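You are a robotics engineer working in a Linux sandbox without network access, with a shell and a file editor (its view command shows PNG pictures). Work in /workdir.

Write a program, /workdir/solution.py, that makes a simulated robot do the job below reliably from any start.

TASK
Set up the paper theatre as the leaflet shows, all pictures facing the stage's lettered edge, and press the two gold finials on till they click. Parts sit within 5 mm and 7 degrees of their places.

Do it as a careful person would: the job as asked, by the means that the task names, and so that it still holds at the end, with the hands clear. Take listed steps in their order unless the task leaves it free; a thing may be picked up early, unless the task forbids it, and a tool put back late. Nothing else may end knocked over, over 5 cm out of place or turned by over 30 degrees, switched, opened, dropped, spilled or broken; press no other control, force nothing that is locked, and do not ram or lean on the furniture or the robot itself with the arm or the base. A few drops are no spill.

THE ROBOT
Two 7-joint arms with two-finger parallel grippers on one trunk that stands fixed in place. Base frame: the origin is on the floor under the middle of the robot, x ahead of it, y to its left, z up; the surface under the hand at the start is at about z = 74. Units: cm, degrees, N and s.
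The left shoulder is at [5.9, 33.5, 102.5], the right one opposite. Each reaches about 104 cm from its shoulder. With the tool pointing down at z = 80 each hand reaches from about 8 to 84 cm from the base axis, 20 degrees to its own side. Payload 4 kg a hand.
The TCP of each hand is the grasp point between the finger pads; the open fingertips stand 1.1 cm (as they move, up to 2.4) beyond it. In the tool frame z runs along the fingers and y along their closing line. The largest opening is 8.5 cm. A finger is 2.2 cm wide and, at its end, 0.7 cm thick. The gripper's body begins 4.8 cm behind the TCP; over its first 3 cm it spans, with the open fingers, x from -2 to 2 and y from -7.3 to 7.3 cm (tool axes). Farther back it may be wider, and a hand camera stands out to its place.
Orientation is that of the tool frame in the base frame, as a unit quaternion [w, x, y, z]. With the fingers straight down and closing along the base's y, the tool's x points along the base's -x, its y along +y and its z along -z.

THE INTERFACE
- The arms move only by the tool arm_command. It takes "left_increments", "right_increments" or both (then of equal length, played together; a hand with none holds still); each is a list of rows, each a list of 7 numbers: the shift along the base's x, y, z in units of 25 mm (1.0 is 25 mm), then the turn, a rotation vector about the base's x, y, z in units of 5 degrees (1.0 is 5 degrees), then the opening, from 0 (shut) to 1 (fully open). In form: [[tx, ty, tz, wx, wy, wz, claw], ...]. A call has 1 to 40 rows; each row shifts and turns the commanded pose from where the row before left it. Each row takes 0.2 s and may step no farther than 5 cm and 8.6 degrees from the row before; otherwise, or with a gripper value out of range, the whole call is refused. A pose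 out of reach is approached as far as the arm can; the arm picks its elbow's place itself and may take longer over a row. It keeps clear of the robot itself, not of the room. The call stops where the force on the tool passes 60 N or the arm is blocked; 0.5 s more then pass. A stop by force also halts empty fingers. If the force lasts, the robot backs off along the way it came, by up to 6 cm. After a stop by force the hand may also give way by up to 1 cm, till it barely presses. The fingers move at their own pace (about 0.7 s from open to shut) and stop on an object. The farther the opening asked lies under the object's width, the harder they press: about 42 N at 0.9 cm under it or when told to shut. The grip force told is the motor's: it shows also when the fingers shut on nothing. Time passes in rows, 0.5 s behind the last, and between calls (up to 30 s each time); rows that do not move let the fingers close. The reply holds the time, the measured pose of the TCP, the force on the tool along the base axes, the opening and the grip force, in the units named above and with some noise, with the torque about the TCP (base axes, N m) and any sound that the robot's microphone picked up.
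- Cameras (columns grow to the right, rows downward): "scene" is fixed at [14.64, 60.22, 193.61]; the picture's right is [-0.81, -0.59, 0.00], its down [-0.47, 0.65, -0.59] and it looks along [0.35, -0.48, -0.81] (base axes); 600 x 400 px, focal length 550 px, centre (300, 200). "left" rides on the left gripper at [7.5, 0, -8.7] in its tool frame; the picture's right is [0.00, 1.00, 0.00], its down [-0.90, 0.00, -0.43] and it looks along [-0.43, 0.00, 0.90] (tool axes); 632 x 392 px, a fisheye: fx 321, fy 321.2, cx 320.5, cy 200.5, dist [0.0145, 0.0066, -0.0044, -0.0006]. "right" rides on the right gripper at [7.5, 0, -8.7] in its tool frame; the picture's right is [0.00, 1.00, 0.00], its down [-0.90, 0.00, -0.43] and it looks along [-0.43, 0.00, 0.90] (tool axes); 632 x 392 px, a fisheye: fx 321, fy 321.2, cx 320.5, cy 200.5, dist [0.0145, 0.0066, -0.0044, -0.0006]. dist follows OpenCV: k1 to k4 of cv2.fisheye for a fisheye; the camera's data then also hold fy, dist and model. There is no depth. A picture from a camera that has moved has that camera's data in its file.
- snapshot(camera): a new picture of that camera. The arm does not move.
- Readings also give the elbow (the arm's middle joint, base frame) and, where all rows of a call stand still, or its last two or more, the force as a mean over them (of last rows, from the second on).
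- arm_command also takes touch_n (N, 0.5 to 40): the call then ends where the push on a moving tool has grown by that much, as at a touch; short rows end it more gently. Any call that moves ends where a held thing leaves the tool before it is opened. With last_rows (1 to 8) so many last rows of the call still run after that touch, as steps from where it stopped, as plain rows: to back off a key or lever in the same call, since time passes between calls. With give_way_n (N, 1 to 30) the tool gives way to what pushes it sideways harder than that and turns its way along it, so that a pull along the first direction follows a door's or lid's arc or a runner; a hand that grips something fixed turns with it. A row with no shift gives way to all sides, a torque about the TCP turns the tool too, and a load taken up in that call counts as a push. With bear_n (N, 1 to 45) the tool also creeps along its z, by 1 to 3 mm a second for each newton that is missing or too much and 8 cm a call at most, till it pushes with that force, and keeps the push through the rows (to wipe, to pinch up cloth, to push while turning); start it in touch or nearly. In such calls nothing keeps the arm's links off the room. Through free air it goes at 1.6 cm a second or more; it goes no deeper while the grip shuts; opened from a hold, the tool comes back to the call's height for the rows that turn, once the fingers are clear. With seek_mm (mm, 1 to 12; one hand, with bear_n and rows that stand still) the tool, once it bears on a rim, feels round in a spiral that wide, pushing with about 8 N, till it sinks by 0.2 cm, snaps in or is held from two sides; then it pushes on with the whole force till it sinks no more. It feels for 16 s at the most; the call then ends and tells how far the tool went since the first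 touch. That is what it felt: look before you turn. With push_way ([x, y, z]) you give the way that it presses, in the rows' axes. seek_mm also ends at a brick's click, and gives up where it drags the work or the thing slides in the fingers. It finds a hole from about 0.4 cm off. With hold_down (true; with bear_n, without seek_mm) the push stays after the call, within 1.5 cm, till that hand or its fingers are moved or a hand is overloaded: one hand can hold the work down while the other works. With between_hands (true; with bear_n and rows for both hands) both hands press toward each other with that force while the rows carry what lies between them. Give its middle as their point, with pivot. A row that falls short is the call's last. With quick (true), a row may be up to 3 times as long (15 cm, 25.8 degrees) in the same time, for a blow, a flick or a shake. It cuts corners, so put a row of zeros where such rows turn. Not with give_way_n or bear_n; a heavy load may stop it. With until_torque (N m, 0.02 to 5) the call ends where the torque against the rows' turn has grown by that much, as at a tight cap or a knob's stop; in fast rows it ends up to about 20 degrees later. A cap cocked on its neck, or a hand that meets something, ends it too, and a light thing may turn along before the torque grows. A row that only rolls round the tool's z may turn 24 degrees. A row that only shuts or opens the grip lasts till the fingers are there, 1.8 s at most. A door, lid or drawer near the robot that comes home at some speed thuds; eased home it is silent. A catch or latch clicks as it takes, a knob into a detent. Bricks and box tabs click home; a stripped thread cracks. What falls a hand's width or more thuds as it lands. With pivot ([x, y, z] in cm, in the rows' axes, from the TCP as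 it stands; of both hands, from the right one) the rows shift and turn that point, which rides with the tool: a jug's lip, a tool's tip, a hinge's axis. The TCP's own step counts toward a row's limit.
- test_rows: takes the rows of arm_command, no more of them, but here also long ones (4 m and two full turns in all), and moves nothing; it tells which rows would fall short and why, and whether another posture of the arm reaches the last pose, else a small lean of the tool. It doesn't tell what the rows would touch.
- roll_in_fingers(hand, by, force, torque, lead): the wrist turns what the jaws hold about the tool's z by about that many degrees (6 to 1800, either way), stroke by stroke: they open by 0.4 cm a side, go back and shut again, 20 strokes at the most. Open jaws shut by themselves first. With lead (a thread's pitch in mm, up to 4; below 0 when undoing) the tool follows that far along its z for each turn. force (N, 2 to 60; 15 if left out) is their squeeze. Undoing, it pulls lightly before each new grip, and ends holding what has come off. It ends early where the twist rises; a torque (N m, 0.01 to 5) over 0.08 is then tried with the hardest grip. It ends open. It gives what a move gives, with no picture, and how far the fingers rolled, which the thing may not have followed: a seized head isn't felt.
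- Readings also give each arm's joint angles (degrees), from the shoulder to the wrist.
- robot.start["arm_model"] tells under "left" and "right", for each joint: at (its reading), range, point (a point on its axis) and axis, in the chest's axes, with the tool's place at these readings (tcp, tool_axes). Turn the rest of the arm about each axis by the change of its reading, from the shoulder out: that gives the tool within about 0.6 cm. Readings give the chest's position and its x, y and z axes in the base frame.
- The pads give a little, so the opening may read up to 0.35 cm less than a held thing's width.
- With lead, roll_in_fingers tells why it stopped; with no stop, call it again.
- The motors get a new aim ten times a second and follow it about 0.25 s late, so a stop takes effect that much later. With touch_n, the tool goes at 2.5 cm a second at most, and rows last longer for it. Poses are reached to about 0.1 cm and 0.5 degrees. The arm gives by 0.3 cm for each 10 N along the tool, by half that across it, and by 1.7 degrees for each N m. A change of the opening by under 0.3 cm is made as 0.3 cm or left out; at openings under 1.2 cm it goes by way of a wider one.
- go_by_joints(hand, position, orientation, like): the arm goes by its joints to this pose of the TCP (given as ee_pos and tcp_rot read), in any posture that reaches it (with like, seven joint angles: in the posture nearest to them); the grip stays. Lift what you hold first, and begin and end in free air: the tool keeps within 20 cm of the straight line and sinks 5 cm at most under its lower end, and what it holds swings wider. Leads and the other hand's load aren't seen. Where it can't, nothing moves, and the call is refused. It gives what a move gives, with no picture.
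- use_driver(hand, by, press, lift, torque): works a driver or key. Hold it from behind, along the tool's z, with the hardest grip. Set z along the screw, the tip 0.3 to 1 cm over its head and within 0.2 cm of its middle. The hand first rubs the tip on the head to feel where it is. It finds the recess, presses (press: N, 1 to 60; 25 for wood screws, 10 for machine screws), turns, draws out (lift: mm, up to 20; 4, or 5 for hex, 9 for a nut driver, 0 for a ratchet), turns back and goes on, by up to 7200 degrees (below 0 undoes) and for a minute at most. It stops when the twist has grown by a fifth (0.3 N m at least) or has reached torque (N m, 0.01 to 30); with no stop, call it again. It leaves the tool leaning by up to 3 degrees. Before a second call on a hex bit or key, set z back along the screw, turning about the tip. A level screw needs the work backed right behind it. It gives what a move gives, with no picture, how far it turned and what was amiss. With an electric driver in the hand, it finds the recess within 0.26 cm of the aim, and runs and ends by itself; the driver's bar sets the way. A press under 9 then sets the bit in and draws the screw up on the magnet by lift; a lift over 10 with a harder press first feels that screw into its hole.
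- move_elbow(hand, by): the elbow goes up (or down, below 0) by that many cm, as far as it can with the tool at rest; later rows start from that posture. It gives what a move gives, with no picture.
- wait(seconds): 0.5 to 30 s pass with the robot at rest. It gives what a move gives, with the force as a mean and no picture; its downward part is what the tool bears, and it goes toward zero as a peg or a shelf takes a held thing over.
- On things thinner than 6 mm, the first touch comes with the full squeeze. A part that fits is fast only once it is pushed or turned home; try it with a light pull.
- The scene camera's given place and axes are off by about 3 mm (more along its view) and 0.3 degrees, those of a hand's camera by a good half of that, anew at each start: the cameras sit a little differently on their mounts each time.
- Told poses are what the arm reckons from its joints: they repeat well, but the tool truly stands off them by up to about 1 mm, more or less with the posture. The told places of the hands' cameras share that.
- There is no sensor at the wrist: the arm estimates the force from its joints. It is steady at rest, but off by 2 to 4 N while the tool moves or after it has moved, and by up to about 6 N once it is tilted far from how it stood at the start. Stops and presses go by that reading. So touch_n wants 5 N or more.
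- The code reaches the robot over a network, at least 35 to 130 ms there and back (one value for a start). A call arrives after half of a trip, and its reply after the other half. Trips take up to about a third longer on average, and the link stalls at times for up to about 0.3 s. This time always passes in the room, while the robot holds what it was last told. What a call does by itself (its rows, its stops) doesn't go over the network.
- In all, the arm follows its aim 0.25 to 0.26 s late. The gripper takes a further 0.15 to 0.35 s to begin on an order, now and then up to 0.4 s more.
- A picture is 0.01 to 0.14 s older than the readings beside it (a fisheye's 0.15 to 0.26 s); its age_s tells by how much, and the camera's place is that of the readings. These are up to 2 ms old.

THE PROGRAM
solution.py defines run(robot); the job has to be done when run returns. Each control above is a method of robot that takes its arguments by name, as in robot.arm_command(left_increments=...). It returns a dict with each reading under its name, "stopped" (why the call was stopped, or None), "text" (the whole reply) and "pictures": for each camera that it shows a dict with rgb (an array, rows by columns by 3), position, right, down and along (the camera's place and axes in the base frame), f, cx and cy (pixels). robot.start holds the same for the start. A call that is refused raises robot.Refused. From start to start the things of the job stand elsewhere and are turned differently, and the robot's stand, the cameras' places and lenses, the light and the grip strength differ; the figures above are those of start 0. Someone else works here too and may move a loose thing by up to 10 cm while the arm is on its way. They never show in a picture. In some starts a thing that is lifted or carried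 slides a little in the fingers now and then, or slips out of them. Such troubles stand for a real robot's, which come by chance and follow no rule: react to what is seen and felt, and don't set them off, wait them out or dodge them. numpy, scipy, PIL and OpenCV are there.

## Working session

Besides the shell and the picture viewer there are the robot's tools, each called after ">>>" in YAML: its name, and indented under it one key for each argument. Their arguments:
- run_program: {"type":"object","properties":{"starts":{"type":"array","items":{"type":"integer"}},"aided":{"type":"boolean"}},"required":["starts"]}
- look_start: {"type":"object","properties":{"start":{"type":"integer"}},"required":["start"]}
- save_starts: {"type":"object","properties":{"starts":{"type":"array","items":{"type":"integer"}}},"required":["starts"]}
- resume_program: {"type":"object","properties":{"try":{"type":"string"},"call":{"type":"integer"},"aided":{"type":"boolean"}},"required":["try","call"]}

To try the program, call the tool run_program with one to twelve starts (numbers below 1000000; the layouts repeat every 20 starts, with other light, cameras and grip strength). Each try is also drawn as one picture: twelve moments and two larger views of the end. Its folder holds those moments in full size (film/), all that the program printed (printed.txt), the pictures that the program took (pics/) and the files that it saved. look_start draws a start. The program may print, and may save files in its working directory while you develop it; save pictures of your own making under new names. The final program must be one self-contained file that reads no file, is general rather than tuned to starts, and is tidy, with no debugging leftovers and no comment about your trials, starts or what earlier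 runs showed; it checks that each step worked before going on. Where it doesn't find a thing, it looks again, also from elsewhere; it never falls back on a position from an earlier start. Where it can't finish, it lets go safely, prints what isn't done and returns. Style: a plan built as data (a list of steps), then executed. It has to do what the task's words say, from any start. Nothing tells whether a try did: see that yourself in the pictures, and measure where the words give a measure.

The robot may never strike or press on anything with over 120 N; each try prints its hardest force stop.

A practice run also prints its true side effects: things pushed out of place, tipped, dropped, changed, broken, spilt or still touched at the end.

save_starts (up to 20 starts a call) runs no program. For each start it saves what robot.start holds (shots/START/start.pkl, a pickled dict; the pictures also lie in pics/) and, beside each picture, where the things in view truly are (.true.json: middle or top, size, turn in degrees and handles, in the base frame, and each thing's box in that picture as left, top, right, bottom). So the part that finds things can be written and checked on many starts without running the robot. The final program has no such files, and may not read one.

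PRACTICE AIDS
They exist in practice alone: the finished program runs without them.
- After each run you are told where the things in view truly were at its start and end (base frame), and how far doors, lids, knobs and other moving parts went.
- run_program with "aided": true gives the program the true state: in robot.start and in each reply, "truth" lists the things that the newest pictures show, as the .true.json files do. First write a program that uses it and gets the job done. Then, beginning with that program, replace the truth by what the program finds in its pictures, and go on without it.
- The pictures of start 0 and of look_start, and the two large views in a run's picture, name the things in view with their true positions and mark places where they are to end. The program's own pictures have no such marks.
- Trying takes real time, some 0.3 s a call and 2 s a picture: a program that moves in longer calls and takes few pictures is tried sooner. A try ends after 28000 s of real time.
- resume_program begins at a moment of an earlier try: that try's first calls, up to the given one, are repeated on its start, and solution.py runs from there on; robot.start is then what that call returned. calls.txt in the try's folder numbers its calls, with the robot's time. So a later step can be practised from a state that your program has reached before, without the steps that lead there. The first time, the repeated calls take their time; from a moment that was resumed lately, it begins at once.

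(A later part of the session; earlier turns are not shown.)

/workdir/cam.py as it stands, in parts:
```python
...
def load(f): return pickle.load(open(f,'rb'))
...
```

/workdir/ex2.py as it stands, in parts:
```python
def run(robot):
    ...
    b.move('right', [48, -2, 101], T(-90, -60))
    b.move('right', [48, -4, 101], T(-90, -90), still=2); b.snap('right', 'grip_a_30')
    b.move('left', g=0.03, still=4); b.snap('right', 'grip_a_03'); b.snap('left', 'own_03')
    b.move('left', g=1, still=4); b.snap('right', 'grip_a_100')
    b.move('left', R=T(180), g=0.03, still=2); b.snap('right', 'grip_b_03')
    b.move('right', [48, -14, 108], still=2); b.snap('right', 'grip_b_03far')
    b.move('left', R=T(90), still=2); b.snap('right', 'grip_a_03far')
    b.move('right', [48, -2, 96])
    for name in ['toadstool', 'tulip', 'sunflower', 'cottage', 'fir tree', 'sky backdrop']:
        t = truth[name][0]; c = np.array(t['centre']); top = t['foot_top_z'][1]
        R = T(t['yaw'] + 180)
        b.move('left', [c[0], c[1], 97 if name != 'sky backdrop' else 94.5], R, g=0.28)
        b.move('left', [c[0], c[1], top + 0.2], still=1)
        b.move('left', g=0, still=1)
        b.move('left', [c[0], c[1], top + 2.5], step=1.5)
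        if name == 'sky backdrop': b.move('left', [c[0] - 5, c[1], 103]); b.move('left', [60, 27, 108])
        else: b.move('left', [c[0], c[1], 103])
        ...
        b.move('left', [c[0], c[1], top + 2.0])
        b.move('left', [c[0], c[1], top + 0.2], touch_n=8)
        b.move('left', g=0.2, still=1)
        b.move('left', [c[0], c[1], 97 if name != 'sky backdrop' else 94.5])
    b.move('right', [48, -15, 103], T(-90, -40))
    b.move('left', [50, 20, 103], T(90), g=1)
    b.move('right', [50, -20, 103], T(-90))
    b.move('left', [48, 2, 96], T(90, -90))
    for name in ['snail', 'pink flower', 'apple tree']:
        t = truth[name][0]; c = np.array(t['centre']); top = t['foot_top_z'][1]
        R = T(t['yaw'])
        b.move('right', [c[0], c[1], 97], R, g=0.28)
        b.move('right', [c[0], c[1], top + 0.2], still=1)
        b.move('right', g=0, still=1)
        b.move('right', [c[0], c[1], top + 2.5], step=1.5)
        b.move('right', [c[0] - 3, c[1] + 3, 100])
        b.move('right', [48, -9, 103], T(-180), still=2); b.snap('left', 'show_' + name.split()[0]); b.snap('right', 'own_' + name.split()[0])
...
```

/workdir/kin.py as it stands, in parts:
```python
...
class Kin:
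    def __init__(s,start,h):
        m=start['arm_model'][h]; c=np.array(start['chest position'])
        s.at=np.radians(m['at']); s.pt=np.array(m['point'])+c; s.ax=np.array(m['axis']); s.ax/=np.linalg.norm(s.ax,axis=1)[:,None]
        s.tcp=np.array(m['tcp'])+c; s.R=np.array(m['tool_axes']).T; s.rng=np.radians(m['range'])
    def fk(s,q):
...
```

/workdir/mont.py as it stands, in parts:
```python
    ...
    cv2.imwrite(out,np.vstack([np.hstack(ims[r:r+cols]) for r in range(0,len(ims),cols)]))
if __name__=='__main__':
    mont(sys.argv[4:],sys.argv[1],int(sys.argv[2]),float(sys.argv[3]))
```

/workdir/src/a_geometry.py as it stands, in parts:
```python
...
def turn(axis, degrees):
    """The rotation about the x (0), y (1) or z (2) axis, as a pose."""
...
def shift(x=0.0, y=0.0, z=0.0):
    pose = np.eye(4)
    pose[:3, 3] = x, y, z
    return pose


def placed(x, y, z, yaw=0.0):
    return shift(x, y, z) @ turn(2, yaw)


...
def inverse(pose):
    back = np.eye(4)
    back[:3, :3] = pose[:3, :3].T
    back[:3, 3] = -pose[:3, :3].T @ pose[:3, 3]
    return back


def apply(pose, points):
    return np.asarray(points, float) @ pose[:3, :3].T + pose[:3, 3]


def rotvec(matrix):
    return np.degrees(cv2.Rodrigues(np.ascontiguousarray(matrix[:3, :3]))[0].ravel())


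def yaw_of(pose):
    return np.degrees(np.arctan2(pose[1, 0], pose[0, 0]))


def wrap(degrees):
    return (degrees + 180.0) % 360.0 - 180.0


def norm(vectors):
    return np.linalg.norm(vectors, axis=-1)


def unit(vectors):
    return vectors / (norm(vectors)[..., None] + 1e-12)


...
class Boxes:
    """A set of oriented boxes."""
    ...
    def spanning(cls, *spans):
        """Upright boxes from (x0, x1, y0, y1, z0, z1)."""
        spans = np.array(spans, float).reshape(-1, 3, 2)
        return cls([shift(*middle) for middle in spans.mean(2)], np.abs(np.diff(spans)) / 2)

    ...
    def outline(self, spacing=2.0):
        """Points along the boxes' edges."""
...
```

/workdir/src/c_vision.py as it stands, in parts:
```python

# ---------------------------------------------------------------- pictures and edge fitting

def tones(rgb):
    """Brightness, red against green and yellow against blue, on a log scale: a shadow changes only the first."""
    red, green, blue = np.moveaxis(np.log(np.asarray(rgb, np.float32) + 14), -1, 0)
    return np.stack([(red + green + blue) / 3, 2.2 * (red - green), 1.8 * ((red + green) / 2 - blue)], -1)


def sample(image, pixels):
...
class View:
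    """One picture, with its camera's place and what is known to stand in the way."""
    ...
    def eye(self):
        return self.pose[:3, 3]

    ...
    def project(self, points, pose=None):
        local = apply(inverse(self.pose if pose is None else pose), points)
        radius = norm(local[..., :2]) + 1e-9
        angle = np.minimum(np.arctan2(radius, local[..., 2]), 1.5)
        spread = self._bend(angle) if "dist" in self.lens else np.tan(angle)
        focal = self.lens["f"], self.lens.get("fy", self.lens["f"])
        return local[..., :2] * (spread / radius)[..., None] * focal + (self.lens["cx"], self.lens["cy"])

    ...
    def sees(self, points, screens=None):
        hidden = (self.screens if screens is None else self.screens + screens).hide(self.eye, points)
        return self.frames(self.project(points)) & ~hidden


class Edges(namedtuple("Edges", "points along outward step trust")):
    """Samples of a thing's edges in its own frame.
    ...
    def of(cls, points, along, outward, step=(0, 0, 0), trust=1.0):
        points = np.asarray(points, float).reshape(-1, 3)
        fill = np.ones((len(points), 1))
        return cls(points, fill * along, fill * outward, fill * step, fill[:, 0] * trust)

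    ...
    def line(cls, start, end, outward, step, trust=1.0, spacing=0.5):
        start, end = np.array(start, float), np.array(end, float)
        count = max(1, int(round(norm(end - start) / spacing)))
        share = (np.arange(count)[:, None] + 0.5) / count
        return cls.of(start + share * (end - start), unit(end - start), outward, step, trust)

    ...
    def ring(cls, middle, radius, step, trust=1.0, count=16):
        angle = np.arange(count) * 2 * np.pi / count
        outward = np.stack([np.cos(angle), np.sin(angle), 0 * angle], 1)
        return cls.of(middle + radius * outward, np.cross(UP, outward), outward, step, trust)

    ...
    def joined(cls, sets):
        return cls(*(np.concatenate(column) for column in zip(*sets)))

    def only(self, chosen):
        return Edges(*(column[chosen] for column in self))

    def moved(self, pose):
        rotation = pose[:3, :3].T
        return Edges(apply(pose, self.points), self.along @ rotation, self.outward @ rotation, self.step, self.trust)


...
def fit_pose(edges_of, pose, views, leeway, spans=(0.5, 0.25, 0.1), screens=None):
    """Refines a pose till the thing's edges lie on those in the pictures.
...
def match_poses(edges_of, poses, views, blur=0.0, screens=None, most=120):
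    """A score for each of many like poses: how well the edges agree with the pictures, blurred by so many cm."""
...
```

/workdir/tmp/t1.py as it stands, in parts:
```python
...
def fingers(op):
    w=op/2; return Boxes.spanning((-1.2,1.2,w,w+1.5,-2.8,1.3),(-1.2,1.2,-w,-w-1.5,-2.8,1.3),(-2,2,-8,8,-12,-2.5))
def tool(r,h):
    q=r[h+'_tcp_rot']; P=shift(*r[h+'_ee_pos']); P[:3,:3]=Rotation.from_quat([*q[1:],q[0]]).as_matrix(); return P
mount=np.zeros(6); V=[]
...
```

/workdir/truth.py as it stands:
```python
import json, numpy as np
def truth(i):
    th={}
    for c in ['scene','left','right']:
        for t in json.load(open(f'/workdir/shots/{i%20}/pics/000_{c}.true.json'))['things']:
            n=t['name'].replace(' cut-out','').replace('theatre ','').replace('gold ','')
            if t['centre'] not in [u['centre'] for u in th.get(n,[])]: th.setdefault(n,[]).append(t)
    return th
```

View /workdir/tmp/a.png

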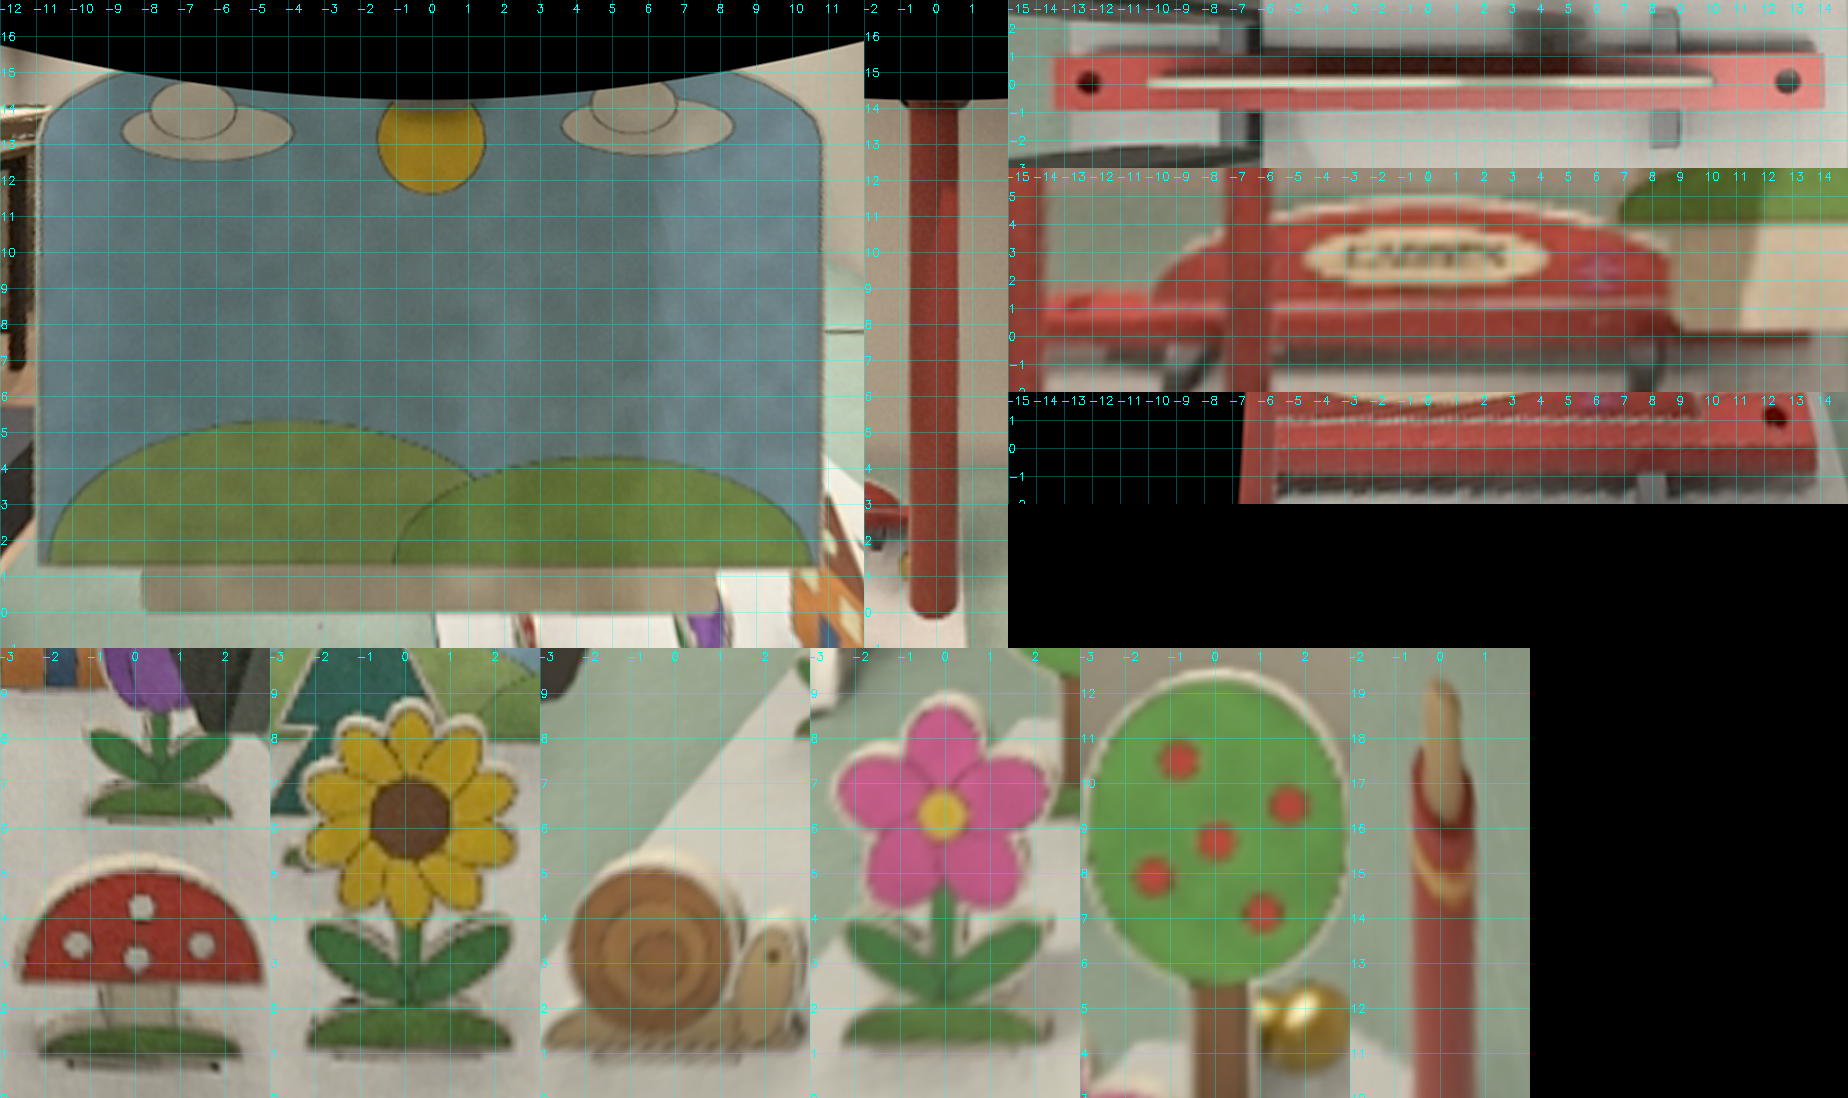

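```bash
cd /workdir; cat > src/d_parts.py <<'E'


# ---------------------------------------------------------------- the kit

TABLE_Z = 74.0
TAB = 1.2                       # how deep a tab or a post's foot sits in a board
STAGE_SIZE, BOARD_SIZE = (29.0, 20.5, 3.0), (26.0, 30.0, 1.6)
POST_RADIUS, PEG_RADIUS, POST_SHOULDER, POST_HEIGHT, POST_DEPTH = 0.7, 0.4, 16.8, 19.0, 2.0
POST_X, POST_Y = 12.5, -7.85    # the post holes in the stage, along its lettered edge
BAR = (13.8, 1.0, 1.2)          # half length, half width and thickness of the arch's bar
BALL_RADIUS, COLLAR_RADIUS, BALL_HEIGHT = 1.1, 0.8, 1.5

CREAM, WHITE, GRASS, LEAF = (205, 195, 170), (200, 198, 188), (95, 135, 55), (65, 120, 60)
RED, BROWN, YELLOW, PINK = (175, 58, 46), (115, 75, 45), (205, 170, 35), (200, 85, 140)
PURPLE, FIR, SKY, SAND = (100, 50, 125), (45, 100, 80), (110, 145, 170), (205, 178, 125)
BRIGHTER, DARKER = (1, 0, 0), (-1, 0, 0)


def oval(x, z, across, up, angle=0.0, arc=360):
    steps = np.radians(np.linspace(0, arc, 33))[:32 if arc == 360 else 33]
    flat = np.stack([across * np.cos(steps), up * np.sin(steps)], 1)
    return flat @ turn(2, angle)[:2, :2].T + (x, z)


def dome(x, z, across, up):
    return oval(x, z, across, up, arc=180)


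def panel(x0, x1, z0, z1):
    return np.array([(x0, z0), (x1, z0), (x1, z1), (x0, z1)], float)


def gable(half, z0, z1):
    return np.array([(-half, z0), (half, z0), (0, z1)], float)


def petals(colour, z, count, radius, length, width):
    angles = 90 + np.arange(count) * 360 / count
    return [(colour, oval(radius * np.cos(np.radians(a)), z + radius * np.sin(np.radians(a)), length, width, a))
            for a in angles]


TUFT = [(GRASS, dome(0, 1.3, 2.2, 0.9))]
STALK = TUFT + [(LEAF, panel(-0.27, 0.27, 2.2, 5.0))] + [(LEAF, oval(1.12 * s, 3.2, 1.27, 0.5, 33 * s)) for s in (-1, 1)]

# What each cut-out shows, back to front, and the point (x, z) of it that fingers take.
PICTURES = {
    "backdrop": [(SKY, np.concatenate([[(-10.85, 1.3), (10.85, 1.3)], dome(0, 13.1, 10.85, 3.1)])),
                 ((110, 140, 65), dome(-4.3, 1.3, 6.3, 4.0)), (GRASS, dome(4.8, 1.3, 5.8, 3.0)),
                 (YELLOW, oval(0, 13.1, 1.5, 1.5)), (WHITE, oval(-6.2, 13.35, 2.4, 0.8)),
                 (WHITE, oval(-6.6, 13.95, 1.2, 0.8)), (WHITE, oval(6.0, 13.5, 2.4, 0.8)),
                 (WHITE, oval(5.6, 14.1, 1.2, 0.8))],
    "apple tree": TUFT + [(BROWN, panel(-0.6, 0.6, 2.2, 6.0)), ((95, 150, 70), oval(0, 8.95, 2.9, 3.45))]
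                  + [(RED, oval(x, z, 0.42, 0.42)) for x, z in ((0, 8.7), (-1.4, 7.9), (1, 7.1), (1.6, 9.5), (-0.8, 10.5))],
    "cottage": [((190, 115, 50), panel(-2.6, 2.6, 1.3, 6.6)), ((130, 65, 45), gable(2.95, 6.55, 9.95)),
                ((55, 90, 125), panel(-0.65, 0.65, 1.3, 3.95)), ((200, 190, 130), panel(-1.9, -0.7, 4.55, 6.0)),
                ((200, 190, 130), panel(0.7, 1.9, 4.55, 6.0)), ((200, 190, 130), oval(0, 7.8, 0.5, 0.5))],
    "fir tree": TUFT + [(BROWN, panel(-0.52, 0.52, 2.15, 2.8)), (FIR, gable(2.85, 2.75, 7.6)),
                        (FIR, gable(2.35, 5.35, 10.1)), (FIR, gable(1.7, 7.95, 12.5))],
    "pink flower": STALK + petals(PINK, 6.35, 5, 1.35, 1.08, 0.85) + [(YELLOW, oval(0, 6.35, 0.55, 0.55))],
    "tulip": STALK + [(PURPLE, oval(0.72 * s, 6.4, 1.1, 1.85, -10 * s)) for s in (-1, 1)]
             + [(PURPLE, oval(0, 6.55, 1.0, 2.0))],
    "sunflower": STALK + petals(YELLOW, 6.35, 10, 1.5, 0.93, 0.52) + [(BROWN, oval(0, 6.35, 0.92, 0.92))],
    "snail": [(SAND, dome(0, 1.3, 2.7, 1.0)), ((150, 100, 55), oval(-0.4, 3.45, 1.8, 1.85)),
              (SAND, oval(2.1, 2.7, 0.62, 1.25, -12))],
    "toadstool": [(GRASS, dome(0, 1.3, 2.15, 0.62)), (CREAM, panel(-0.72, 0.72, 1.9, 2.9)), (RED, dome(0, 2.88, 2.62, 2.5))]
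                 + [(WHITE, oval(x, z, 0.3, 0.3)) for x, z in ((-1.4, 3.7), (1.4, 3.7), (0, 4.5), (-0.1, 3.4))],
    "arch": [(RED, dome(0, 1.25, 9.9, 3.35)), ((215, 195, 145), oval(0, 2.8, 4.4, 1.05))],
}
HANDLES = {"backdrop": (0, 13.6), "apple tree": (0, 9.6), "cottage": (0, 7.0), "fir tree": (0, 9.3),
           "pink flower": (0, 6.4), "tulip": (0, 6.5), "sunflower": (0, 6.4), "snail": (-0.3, 3.4),
           "toadstool": (0, 3.3), "arch": (0, 2.7)}

# Where the kit's two boards carry their parts: (x, y, z, yaw) on each board's top.
BOARDS = {
    "scenery board": {"backdrop": (0, 11, -TAB), "cottage": (6.5, 3, -TAB), "fir tree": (-4.5, 3, -TAB),
                      "sunflower": (-3, -4, -TAB), "tulip": (7.5, -4, -TAB), "toadstool": (4, -11, -TAB)},
    "arch board": {"apple tree": (-8.5, 9, -TAB), "pink flower": (-8.5, 0.5, -TAB), "snail": (-8.5, -8, -TAB),
                   "first post": (0.5, 3.5, -TAB), "second post": (0.5, 10.5, -TAB), "arch": (8.3, 0, 1.2, -90)},
}
RAILS = Boxes.spanning((5.8, 10.8, -8.5, -7.5, 0, 1.2), (5.8, 10.8, 7.5, 8.5, 0, 1.2))

# The stage's slots, (x, y) on its top with the lettered edge toward -y, as the leaflet fills them.
SLOTS = {"backdrop": (0, 8.15), "apple tree": (-7.2, 4.35), "cottage": (0, 4.35), "fir tree": (7.2, 4.35),
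         "pink flower": (-6.8, -0.05), "tulip": (0, -0.05), "sunflower": (6.8, -0.05),
         "snail": (-4.2, -4.65), "toadstool": (4.2, -4.65)}


def tab_half(name):
    return 8.0 if name == "backdrop" else 1.5


def slab_edges(size, to_table, eye):
    """The rim of a slab's top: against its own darker side where that shows, else against the table."""
    sides = []
    for outward in np.array([(1, 0, 0), (0, 1, 0), (-1, 0, 0), (0, -1, 0)], float):
        middle, along = outward * size / 2, np.cross(UP, outward) * size / 2
        shown = (eye - middle) @ outward / norm(eye - middle) * size[2] > 0.12
        sides.append(Edges.line(middle - along, middle + along, outward,
                                DARKER if shown else to_table, 1.0 if shown else 0.25, spacing=0.7))
    return Edges.joined(sides)


def slot_edges(x, y, half):
    return Edges.joined([Edges.line((x - half + 0.2, y + 0.19 * s, -0.08), (x + half - 0.2, y + 0.19 * s, -0.08),
                                    (0, s, 0), BRIGHTER, spacing=0.7 if half > 2 else 0.35) for s in (-1, 1)]
                        + [Edges.of([(x + half * s, y, -0.08)] * 2, (0, 1, 0), (s, 0, 0), BRIGHTER) for s in (-1, 1)])


STAGE_HOLLOWS = Edges.joined([slot_edges(x, y, tab_half(name) + 0.05) for name, (x, y) in SLOTS.items()]
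                             + [Edges.ring((s * POST_X, POST_Y, -0.08), 0.75, BRIGHTER) for s in (-1, 1)])
WOOD_TO_TABLE, GREY_TO_TABLE = (-0.3, -0.7, -0.6), (-0.6, -0.8, 0.0)


def cylinder_edges(radius, z0, z1, eye, step, trust=1.0):
    """The two sides of an upright cylinder as the eye sees them."""
    toward = unit(eye * (1, 1, 0))
    back = min(0.9, radius / max(norm(eye[:2]), 1e-3))
    sides = [back * toward + s * np.sqrt(1 - back ** 2) * np.cross(UP, toward) for s in (-1, 1)]
    return Edges.joined([Edges.line(radius * side + z0 * UP, radius * side + z1 * UP, side, step, trust, 0.3)
                         for side in sides])


def ball_edges(middle, radius, eye, step, trust=1.0, count=28):
    """The outline of a ball as the eye sees it."""
    toward = unit(eye - middle)
    back = radius / norm(eye - middle)
    first = unit(np.cross(toward, (0.6, 0.8, 0.01)))
    angle = np.arange(count)[:, None] * 2 * np.pi / count
    around = np.cos(angle) * first + np.sin(angle) * np.cross(toward, first)
    outward = back * toward + np.sqrt(1 - back ** 2) * around
    return Edges.of(middle + radius * outward, np.cross(toward, around), around, step, trust)


class Thing:
    """Something on the table: its look (edges), its bulk (boxes, points) and where it was last seen (pose)."""

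    def __init__(self, name, boxes, points=None):
        self.name, self.boxes, self.points = name, boxes, points
        self.base, self.local = None, None

    @property
    def pose(self):
        return self.local if self.base is None or self.local is None else self.base.pose @ self.local

    def put(self, pose, base=None):
        """Notes where it is; with a base it rides along when that is seen to have moved."""
        self.base, self.local = base, pose if base is None or pose is None else inverse(base.pose) @ pose


class Slab(Thing):
    """The stage or a board; its frame lies in the middle of its top."""

    def __init__(self, name, size, to_table, hollows=None, extras=Boxes()):
        x, y, z = size
        super().__init__(name, Boxes.spanning((-x / 2, x / 2, -y / 2, y / 2, -z, 0)) + extras)
        self.size, self.to_table, self.hollows = np.array(size), to_table, hollows
        self.top = TABLE_Z + z

    def edges(self, eye):
        rim = slab_edges(self.size, self.to_table, eye)
        return rim if self.hollows is None else Edges.joined([rim, self.hollows])


class CutOut(Thing):
    """A flat picture with a tab; its frame lies in the middle of the tab's lower edge."""

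    thickness, scale = 0.3, 50

    def __init__(self, name):
        self.layers, self.handle = PICTURES[name], np.array(HANDLES[name], float)
        if name in SLOTS:
            self.layers = [(CREAM, panel(-tab_half(name) + 0.1, tab_half(name) - 0.1, 0.1, 1.3))] + self.layers
        self.paint = np.full((18 * self.scale, 24 * self.scale), -1, np.int32)
        for index, (_, shape) in enumerate(self.layers):
            cv2.fillPoly(self.paint, [self._cells(shape)], index)
        filled = cv2.dilate((self.paint >= 0).astype(np.uint8), np.ones((9, 9), np.uint8))
        rim = np.concatenate(cv2.findContours(filled, cv2.RETR_EXTERNAL, cv2.CHAIN_APPROX_NONE)[0])[::20, 0]
        inner = np.argwhere(filled[::self.scale, ::self.scale])[:, ::-1] * self.scale
        flat = np.concatenate([rim, inner]) / self.scale - (12, 1)
        low, high = flat.min(0), flat.max(0)
        super().__init__(name, Boxes.spanning((low[0], high[0], -0.15, 0.15, low[1], high[1])), np.insert(flat, 1, 0, 1))
        self.face = Edges.joined([self._layer_edges(index) for index in range(len(self.layers))])

    def _cells(self, flat):
        return np.round((np.asarray(flat) + (12, 1)) * self.scale).astype(np.int32)

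    def layer_at(self, flat):
        cells = np.clip(self._cells(flat), 0, np.array(self.paint.shape[::-1]) - 1)
        return self.paint[cells[..., 1], cells[..., 0]]

    def _layer_edges(self, index):
        """The edges of one coloured shape where it lies on top and stands out against what is beside it."""
        shape = self.layers[index][1]
        closed = np.concatenate([shape, shape[:1]])
        run = np.concatenate([[0], np.cumsum(norm(np.diff(closed, axis=0)))])
        spots = np.arange(0.13, run[-1], 0.6 if run[-1] > 20 else 0.28)
        flat = np.stack([np.interp(spots, run, closed[:, i]) for i in (0, 1)], 1)
        along = unit(np.diff(closed, axis=0))[np.searchsorted(run, spots) - 1]
        outward = along[:, ::-1] * (1, -1)
        colours = tones([colour for colour, _ in self.layers] + [CREAM])
        step = colours[self.layer_at(flat + 0.1 * outward)] - colours[index]
        keep = (self.layer_at(flat - 0.06 * outward) == index) & (norm(step) > 0.35)
        return Edges.of(np.insert(flat, 1, -0.15, 1), np.insert(along, 1, 0, 1), np.insert(outward, 1, 0, 1),
                        step, 0.8).only(keep)

    def edges(self, eye):
        """The picture's edges, if the eye is far enough in front of it."""
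        return self.face.only(unit(eye - self.face.points)[:, 1] < -0.22)


class Arch(CutOut):
    """A bar with two holes under a flat crest; its frame lies in the middle of the bar's underside."""

    def __init__(self):
        super().__init__("arch")
        x, y, z = BAR
        bar = Boxes.spanning((-x, x, -y, y, 0, z))
        self.boxes, self.points = self.boxes + bar, np.concatenate([self.points, bar.outline(0.7)])

    def edges(self, eye):
        x, y, z = BAR
        sets = [super().edges(eye)] + [Edges.ring((s * POST_X, 0, z), 0.46, (1, 0.3, 0), count=12) for s in (-1, 1)]
        for outward in np.array([(1, 0, 0), (0, 1, 0), (-1, 0, 0), (0, -1, 0)], float):
            middle, along = outward * BAR, np.cross(UP, outward) * BAR
            facing = (eye - middle) @ outward > 0
            level = (0 if facing == (eye[2] > z / 2) else z) * UP
            side = Edges.line(middle - along + level, middle + along + level,
                              outward * 0.05 + (level - z / 2 * UP) if abs(unit(eye - middle)[2]) < 0.5 else outward,
                              (0.2, -1, -0.4), 0.4, 0.6 if outward[1] else 0.25)
            behind_crest = not facing and outward[1] and abs(eye[1]) > 0.2 * eye[2]
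            sets.append(side.only(np.abs(side.points[:, 0]) > (10.5 if behind_crest else -1)))
        return Edges.joined(sets)


class Post(Thing):
    """A red rod with a thin peg on top; its frame lies in the middle of its foot."""

    thickness = 2 * POST_RADIUS

    def __init__(self, name):
        rings = [Edges.ring(z * UP, POST_RADIUS if z < POST_SHOULDER else PEG_RADIUS, BRIGHTER, count=6).points
                 for z in np.linspace(0, POST_HEIGHT, 22)]
        super().__init__(name, Boxes.spanning((-0.7, 0.7, -0.7, 0.7, 0, POST_SHOULDER),
                                              (-0.4, 0.4, -0.4, 0.4, POST_SHOULDER, POST_HEIGHT)), np.concatenate(rings))

    def edges(self, eye):
        return cylinder_edges(POST_RADIUS, POST_DEPTH + 0.3, POST_SHOULDER - 0.2, eye, (0.3, -1, -0.3), 0.5)


class Finial(Thing):
    """A gold ball on a collar; its frame lies in the ball's middle, with the socket toward -z."""

    thickness = 2 * BALL_RADIUS

    def __init__(self, name):
        rings = [Edges.ring(z * UP, np.sqrt(BALL_RADIUS ** 2 - z ** 2), BRIGHTER, count=10).points
                 for z in (-0.55, 0, 0.55, 0.9, 1.09)]
        rings.append(Edges.ring(-BALL_HEIGHT * UP, COLLAR_RADIUS, BRIGHTER, count=10).points)
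        super().__init__(name, Boxes.spanning((-0.8, 0.8, -0.8, 0.8, -BALL_HEIGHT, 0.8)), np.concatenate(rings))

    def edges(self, eye):
        step = (0, -0.35, -1)
        ball = ball_edges(np.zeros(3), BALL_RADIUS, eye, step, 0.0)
        rim = Edges.ring(-BALL_HEIGHT * UP, COLLAR_RADIUS, step, 0.0, 24)
        facing = ((eye - rim.points) * rim.outward).sum(1) > 0
        rim = rim.only(facing != (eye[2] < -BALL_HEIGHT))
        rim = rim._replace(outward=rim.outward + (rim.points - [0, 0, -1.1]) * UP * 2)
        sides = Edges.joined([cylinder_edges(COLLAR_RADIUS, -BALL_HEIGHT + z, -BALL_HEIGHT + z + 0.1, eye, step, 0.0)
                              for z in (0.05, 0.2, 0.35, 0.5)])
        collar = Edges.joined([rim, sides])
        clear = norm(np.cross(unit(collar.points - eye), eye)) > BALL_RADIUS + 0.04
        rays = unit(ball.points - eye)
        covered = np.zeros(len(rays), bool)
        for z in (-BALL_HEIGHT, -1.2, -0.9):
            crossing = eye + rays * ((z - eye[2]) / np.where(np.abs(rays[:, 2]) < 1e-6, 1e-6, rays[:, 2]))[:, None]
            covered |= norm(crossing[:, :2]) < COLLAR_RADIUS + 0.05
        return Edges.joined([ball.only(~covered & (ball.points[:, 2] > -0.72)), collar.only(clear)])
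E
cat >> src/c_vision.py <<'E'


def sweep_level(views, edges, height, area, yaws, keep=6):
    """The likeliest poses of a level outline at this height, anywhere in the area (x0, x1, y0, y1)."""
    cell, rim = 0.5, 21.0
    xs, ys = np.arange(area[0] - rim, area[1] + rim, cell), np.arange(area[2] - rim, area[3] + rim, cell)
    ground = np.stack([*np.meshgrid(xs, ys), np.full((len(ys), len(xs)), height)], -1)
    weight = np.array([edges.trust[0], 1, 1], np.float32)
    step = unit(edges.step[0] * weight)
    field, cover = np.zeros((len(ys), len(xs), 2), np.float32), np.zeros((len(ys), len(xs), 1), np.float32)
    for view in views:
        seen = view.sees(ground.reshape(-1, 3)).reshape(ground.shape[:2]).astype(np.uint8)
        seen = cv2.erode(seen, np.ones((3, 3), np.uint8))[..., None]
        flat = cv2.GaussianBlur(sample(cv2.GaussianBlur(view.tones, (0, 0), 1.5), view.project(ground)), (0, 0), 0.8)
        slopes = np.stack(np.gradient(flat * weight, axis=(1, 0)), 2) * 2
        field += seen * (slopes @ step) / np.sqrt((slopes ** 2).sum((2, 3)) + 0.06 ** 2)[..., None]
        cover += seen
    field /= np.maximum(cover, 1)
    size, found = int(2 * rim / cell) + 1, []
    for yaw in yaws:
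        turned = edges.moved(turn(2, yaw))
        stamp = np.zeros((size, size, 2), np.float32)
        cells = np.round(turned.points[:, :2] / cell).astype(int) + size // 2
        stamp[cells[:, 1], cells[:, 0]] = turned.outward[:, :2]
        scores = cv2.matchTemplate(field, stamp, cv2.TM_CCORR)
        for _ in range(3):
            _, score, _, (i, j) = cv2.minMaxLoc(scores)
            found.append((score, area[0] + i * cell, area[2] + j * cell, yaw))
            cv2.circle(scores, (i, j), 8, -1e9, -1)
    best = []
    for _, x, y, yaw in sorted(found, reverse=True):
        if all(np.hypot(x - other[0], y - other[1]) > 3 or abs(wrap(2 * (yaw - other[2]))) > 24 for other in best):
            best.append((x, y, yaw))
    return [placed(x, y, height, yaw) for x, y, yaw in best[:keep]]
E
cat > src/b_hand.py <<'E'


# ---------------------------------------------------------------- the hand and the arm

DOWN = turn(1, 180)
CAMERA = shift(7.5, 0, -8.7)


def tool_pose(aim):
    """An aim is (x, y, z, yaw, tilt, lean). Tilt swings the tool about its closing line, lean across it."""
    return shift(*aim[:3]) @ turn(2, aim[3]) @ turn(1, -aim[4]) @ turn(0, aim[5]) @ DOWN


def aim_of(pose, near_yaw=0.0):
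    matrix = pose @ DOWN
    return np.array([*pose[:3, 3], near_yaw + wrap(yaw_of(matrix) - near_yaw),
                     np.degrees(np.arcsin(np.clip(matrix[2, 0], -1, 1))), np.degrees(np.arctan2(*matrix[2, 1:3]))])


def finger_swing(opening):
    return np.arcsin((opening / 2 - 0.55) / 5.75)


def fingertip(opening):
    """How far the fingertips stand beyond the TCP."""
    return 2.42 + 5.75 * (np.cos(finger_swing(opening)) - 1)


def strut(start, end, half_width, half_thickness):
    """A box between two points (y, z) of the tool's closing plane."""
    way = np.subtract(end, start)
    pose = shift(0, *(np.add(start, end) / 2)) @ turn(0, np.degrees(np.arctan2(way[1], way[0])))
    return Boxes([pose], [(half_width, norm(way) / 2 + 0.3, half_thickness)])


class Gripper:
    """The bulk of a hand in its tool frame, at one opening."""

    known = {}

    def __init__(self, opening):
        a, tip = opening / 2, fingertip(opening)
        drive = np.radians(40) - finger_swing(opening)
        knuckle = (3.06 + 3.15 * np.cos(drive) + 0.38 * np.sin(drive), -8.3 + 3.15 * np.sin(drive) - 0.38 * np.cos(drive))
        finger = (Boxes.spanning((-0.85, 0.85, a, a + 0.7, tip - 1, tip), (-1.1, 1.1, a, a + 0.7, tip - 1, tip - 0.25),
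                                 (-1.1, 1.1, a, a + 1.35, tip - 3.7, tip - 0.65),
                                 (-1.55, 1.55, a + 0.15, a + 1.7, tip - 5.6, tip - 3.7))
                  + strut((a + 2.55, tip - 5.05), knuckle, 1.4, 0.6)
                  + strut((a + 0.9, tip - 4.4), (1.32, -7.7), 1.95, 0.6) + strut((3.06, -8.3), knuckle, 1.2, 0.7))
        self.fingers = finger + finger.moved(turn(2, 180))
        self.body = Boxes.spanning((-2, 2, -3.5, 3.5, -8, -4.8), (-3.8, 3.8, -4.4, 4.4, -15, -7.8),
                                   (-4.7, 4.7, -4.7, 4.7, -35, -15), (3, 11, -2.6, 2.6, -14, -7),
                                   (0, 9.5, -5, 5, -21, -14))
        self.boxes = self.fingers + self.body
        self.points = self.boxes.outline(2.5)

    @classmethod
    def at(cls, opening):
        opening = round(float(np.clip(opening, 0, 8.5)), 1)
        if opening not in cls.known:
            cls.known[opening] = cls(opening)
        return cls.known[opening]


class Chain:
    """An arm's joints. It follows a tool pose with the least joint motion, as the robot does."""

    def __init__(self, model, chest):
        self.zero, self.limits = np.radians(model["at"]), np.radians(model["range"])
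        self.points, self.axes = apply(chest, model["point"]), unit(np.array(model["axis"]) @ chest[:3, :3].T)
        self.tool = shift(*model["tcp"])
        self.tool[:3, :3] = Rotation.from_matrix(np.array(model["tool_axes"]).T).as_matrix()
        self.tool = chest @ self.tool
        self.cross = np.array([np.cross(np.eye(3), axis) for axis in self.axes])
        self.shoulder = self.points[1]
        self.wrist = apply(inverse(self.tool), self.points[5])
        self.length = norm(self.points[3] - self.points[1]) + norm(self.points[5] - self.points[3])

    def forward(self, joints):
        """The tool's pose, and each joint's place and axis."""
        angles = (joints - self.zero)[:, None, None]
        moves = np.tile(np.eye(4), (7, 1, 1))
        moves[:, :3, :3] += np.sin(angles) * self.cross + (1 - np.cos(angles)) * self.cross @ self.cross
        moves[:, :3, 3] = self.points - (moves[:, :3, :3] @ self.points[..., None])[..., 0]
        for index in range(1, 7):
            moves[index] = moves[index - 1] @ moves[index]
        places = (moves[:, :3, :3] @ self.points[..., None])[..., 0] + moves[:, :3, 3]
        return moves[6] @ self.tool, places, (moves[:, :3, :3] @ self.axes[..., None])[..., 0]

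    def spare(self, pose):
        """How much farther the arm could stretch at this tool pose."""
        return self.length - norm(apply(pose, self.wrist) - self.shoulder)

    def follow(self, joints, pose):
        """The joints after a short move to this pose (None if it isn't reached) and the joints' places."""
        for _ in range(12):
            tool, places, axes = self.forward(joints)
            error = np.concatenate([(pose[:3, 3] - tool[:3, 3]) / 100, np.radians(rotvec(pose @ inverse(tool)))])
            if np.abs(error).max() < 8e-4:
                return joints, places
            arms = (tool[:3, 3] - places) / 100
            jacobian = np.concatenate([axes[:, [1, 2, 0]] * arms[:, [2, 0, 1]] - axes[:, [2, 0, 1]] * arms[:, [1, 2, 0]], axes], 1).T
            change = jacobian.T @ np.linalg.solve(jacobian @ jacobian.T + 2e-5 * np.eye(6), error)
            joints = joints + change * min(1.0, 0.15 / np.abs(change).max())
        return None, places

    def room(self, joints):
        """How many degrees the joints have left, the elbow's stretch apart."""
        left = np.minimum(joints - self.limits[:, 0], self.limits[:, 1] - joints)
        left[3] = self.limits[3, 1] - joints[3] if joints[3] > self.limits[3, 0] else 0.0
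        return np.degrees(left.min())
E
cat > tmp/t2.py <<'E'
import pickle, time, sys
sys.path.insert(0,'.')
from truth import truth
for f in 'a_geometry b_hand c_vision d_parts'.split(): exec(open(f'src/{f}.py').read())
np.set_printoptions(precision=2,suppress=True,linewidth=200)
def tool(r,h):
    q=r[h+'_tcp_rot']; P=shift(*r[h+'_ee_pos']); P[:3,:3]=Rotation.from_quat([*q[1:],q[0]]).as_matrix(); return P
def draw(v,edges,im=None,k=2):
    if im is None: im=cv2.resize(np.ascontiguousarray(v.lens['rgb'][:,:,::-1]),None,fx=k,fy=k,interpolation=cv2.INTER_CUBIC)
    e=edges.only(v.sees(edges.points))
    for u in v.project(e.points): cv2.circle(im,(int((u[0]+.5)*k),int((u[1]+.5)*k)),1,(255,255,0),-1)
    return im
if __name__=='__main__':
  t=time.time(); cut={n:CutOut(n) for n in SLOTS}; arch=Arch(); print(time.time()-t,{n:(len(c.points),len(c.face.points)) for n,c in cut.items()})
  ims=[]
  for n,nm in [('toadstool',)*2,('tulip',)*2,('sunflower',)*2,('cottage',)*2,('fir','fir tree'),('snail',)*2,('pink','pink flower'),('apple','apple tree'),('sky','backdrop')]:
    p=pickle.load(open(f'runs/004_start2/show_{n}.pkl','rb')); h='right' if n in('snail','pink','apple') else 'left'
    T=tool(p['reading'],h); v=View(p,np.zeros(6),Gripper.at(8.5).fingers.moved(tool(p['reading'],OTHER[h]))+Gripper.at(.3).boxes.moved(T))
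    c=cut[nm]; H=c.points[:,2].max(); P=placed(*(T[:3,3]-[0,0,H+.2]),0 if h=='left' else 180)
    t=time.time()
    cand=np.array([P@shift(x,0,z)@turn(1,a) for a in (-8,0,8) for x in np.arange(-1.5,1.6,.25) for z in np.arange(-1.5,1.6,.25)])
    s=match_poses(c.edges,cand,[v],.15)
    f=fit_pose(c.edges,cand[s.argmax()],[v],(1,0,1,0,10,0),(.3,.15,.08)); D=inverse(P)@f.pose
    print(n,round(H,2),round(s.max(),2),D[:3,3],rotvec(D),round(f.share,2),f.count,f.spread,round(time.time()-t,2))
    im=draw(v,c.edges(apply(inverse(f.pose),v.eye)).moved(f.pose),k=3)
    ims.append(im[:700,780:1140] if n!='sky' else cv2.resize(im[:700,400:1600],None,fx=.6,fy=.6))
  cv2.imwrite('tmp/a.png',np.vstack([np.hstack(ims[:5]),np.hstack(ims[5:8]+[cv2.copyMakeBorder(ims[8],0,700-ims[8].shape[0],0,0,0)])]))
  stage=Slab('stage',STAGE_SIZE,WOOD_TO_TABLE,STAGE_HOLLOWS); board=Slab('b',BOARD_SIZE,GREY_TO_TABLE)
  for i in range(20):
    d=pickle.load(open(f'shots/{i}/start.pkl','rb')); T=truth(i); t=time.time()
    V=[View(d['pictures'][h],np.zeros(6),Gripper.at(8.5).fingers.moved(tool(d,h))) for h in HANDS]
    out=[]
    for sl,tr in ((stage,[T['stage'][0]]),(board,[T['toadstool'][0],T['snail'][0]])):
        C=sweep_level(V,slab_edges(sl.size,sl.to_table,UP*50),sl.top,(40,85,-55,55),np.arange(0,180,3))
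        for t_ in tr:
            o=np.array(t_['centre'][:2])-(turn(2,t_['yaw'])[:2,:2]@{'toadstool cut-out':(4,-11),'snail cut-out':(-8.5,-8)}.get(t_['name'],(0,0)))
            k=int(np.argmin([norm(c[:2,3]-o)+abs(wrap(2*(yaw_of(c)-t_['yaw'])))/20 for c in C])); 
            F=[fit_pose(sl.edges,C[k]@turn(2,a),V,(2,2,0,0,0,5),(.8,.4,.15)) for a in (0,180)]; f=max(F,key=lambda f:f.share)
            out.append(f"#{k} {f.pose[:2,3]-o} {wrap(yaw_of(f.pose)-t_['yaw']):.1f} sh {F[0].share:.2f}/{F[1].share:.2f}")
    print(i,' | '.join(out),round(time.time()-t,1))
E
python3 tmp/t2.py
```

```text
0.06049489974975586 {'backdrop': (492, 298), 'apple tree': (127, 188), 'cottage': (104, 172), 'fir tree': (137, 161), 'pink flower': (117, 164), 'tulip': (109, 136), 'sunflower': (124, 186), 'snail': (70, 95), 'toadstool': (76, 127)}
toadstool 5.46 0.97 [-0.22  0.    0.25] [0.   0.73 0.  ] 0.61 50 [0.04 0.   0.01 0.   0.66 0.  ] 0.03
tulip 8.62 0.91 [-0.13  0.    0.24] [0.   0.37 0.  ] 0.6 76 [0.05 0.   0.01 0.   0.55 0.  ] 0.02
sunflower 8.84 0.92 [-0.19  0.    0.26] [0.   0.27 0.  ] 0.66 101 [0.04 0.   0.01 0.   0.41 0.  ] 0.03
cottage 10.04 0.93 [-0.12  0.   -0.35] [ 0.   -0.49  0.  ] 0.77 116 [0.03 0.   0.01 0.   0.38 0.  ] 0.03
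fir 12.52 0.86 [-0.15  0.    0.53] [0.  0.2 0. ] 0.71 98 [0.04 0.   0.01 0.   0.4  0.  ] 0.03
snail 5.36 0.94 [0.05 0.   0.14] [ 0.   -0.73  0.  ] 0.89 73 [0.03 0.   0.01 0.   0.54 0.  ] 0.02
pink 8.86 0.95 [-0.06  0.    0.08] [0.   0.03 0.  ] 0.91 130 [0.03 0.   0.01 0.   0.36 0.  ] 0.02
apple 12.48 0.98 [-0.07  0.    0.04] [ 0.   -0.16  0.  ] 0.95 161 [0.03 0.   0.01 0.   0.21 0.  ] 0.03
sky 16.28 0.92 [-0.17  0.    0.34] [0. 0. 0.] 0.88 209 [0.02 0.   0.01 0.   0.07 0.  ] 0.03
0 #0 [-0.39  0.03] -0.1 sh 0.75/0.45 | #1 [-0.18  0.11] -180.0 sh 0.78/0.78 | #0 [-0.82  0.1 ] 179.5 sh 0.69/0.69 0.9
1 #0 [0.13 0.02] -0.5 sh 0.52/0.26 | #1 [ 0.09 -0.05] -180.0 sh 0.59/0.59 | #0 [-0.22 -0.15] -179.9 sh 0.65/0.65 0.8
2 #0 [-0.22 -0.03] 0.5 sh 0.93/0.51 | #1 [-0.08 -0.02] 179.9 sh 0.71/0.71 | #0 [-0.28 -0.07] -179.7 sh 0.56/0.56 0.8
3 #0 [-0.27  0.36] 0.4 sh 0.34/0.57 | #1 [ 0.11 -0.11] 179.7 sh 0.40/0.40 | #0 [-0.17  0.31] -179.9 sh 0.57/0.57 0.8
4 #0 [-0.26 -0.15] -0.2 sh 0.59/0.35 | #1 [-0.2  -0.23] 179.8 sh 0.53/0.53 | #0 [-0.13 -0.07] 179.9 sh 0.68/0.68 0.8
5 #0 [-0.12 -0.07] -0.5 sh 0.92/0.49 | #1 [-0.1  -0.06] -179.7 sh 0.72/0.72 | #0 [-0.29 -0.18] 179.7 sh 0.81/0.81 0.8
6 #0 [-0.26 -0.31] 0.1 sh 0.84/0.48 | #5 [-0.03 -0.49] -179.7 sh 0.63/0.63 | #0 [-0.07 -0.12] -179.5 sh 0.87/0.87 0.8
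7 #0 [-0.23 -0.26] 0.2 sh 0.28/0.52 | #0 [-0.31 -0.38] 179.7 sh 0.40/0.40 | #1 [ 0.04 -0.09] -179.8 sh 0.81/0.81 0.8
8 #0 [-0.09  0.08] 0.1 sh 0.57/0.96 | #1 [ 0.06 -0.05] 179.8 sh 0.75/0.75 | #0 [-0.15  0.29] 179.5 sh 0.65/0.65 0.8
9 #0 [ 0.24 -0.19] -0.2 sh 0.96/0.57 | #1 [ 0.26 -0.12] -179.8 sh 0.71/0.71 | #0 [ 0.16 -0.18] 179.5 sh 0.86/0.86 0.8
10 #0 [-0.11 -2.12] -180.0 sh 0.15/0.19 | #1 [-0.14 -0.31] 179.4 sh 0.68/0.68 | #0 [-0.19  0.22] 179.9 sh 0.49/0.49 0.8
11 #0 [-0.26 -0.23] -0.2 sh 0.53/0.96 | #1 [ 0.09 -0.27] 179.5 sh 0.77/0.77 | #0 [-0.23 -0.11] 179.6 sh 0.60/0.60 0.8
12 #0 [-0.26  0.31] -0.5 sh 0.52/0.22 | #1 [-0.29  0.06] 179.8 sh 0.52/0.52 | #0 [-0.25 -0.17] 179.4 sh 0.52/0.52 0.8
13 #0 [-0.2  -0.05] -0.9 sh 0.88/0.45 | #1 [-0.2  -0.34] -179.7 sh 0.65/0.65 | #0 [-0.37  0.02] 179.8 sh 0.70/0.70 0.8
14 #0 [-0.26  0.36] -0.3 sh 0.30/0.58 | #1 [0.05 0.27] 179.6 sh 0.37/0.37 | #0 [-0.07 -0.24] 179.9 sh 0.41/0.41 0.8
15 #0 [-0.23 -0.49] -0.1 sh 0.30/0.56 | #1 [-0.21 -0.43] 179.8 sh 0.52/0.52 | #0 [-0.12  0.11] -179.8 sh 0.64/0.64 0.8
16 #0 [-0.12 -0.24] -0.1 sh 0.50/0.81 | #1 [-0.21  0.01] -179.7 sh 0.46/0.46 | #0 [-0.15 -0.19] 179.6 sh 0.81/0.81 0.8
17 #0 [-0.06 -0.02] -0.0 sh 0.33/0.60 | #1 [0.02 0.03] -179.6 sh 0.49/0.49 | #0 [-0.07 -0.27] -179.9 sh 0.60/0.59 0.8
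18 #0 [-0.   -0.16] -0.3 sh 0.36/0.65 | #1 [-0.01 -0.32] 179.7 sh 0.53/0.53 | #0 [ 0.05 -0.16] -179.9 sh 0.71/0.71 0.8
19 #0 [0.01 0.23] 0.7 sh 0.44/0.83 | #1 [0.08 0.02] 179.6 sh 0.76/0.76 | #0 [0.21 0.29] -179.5 sh 0.65/0.65 0.8
```

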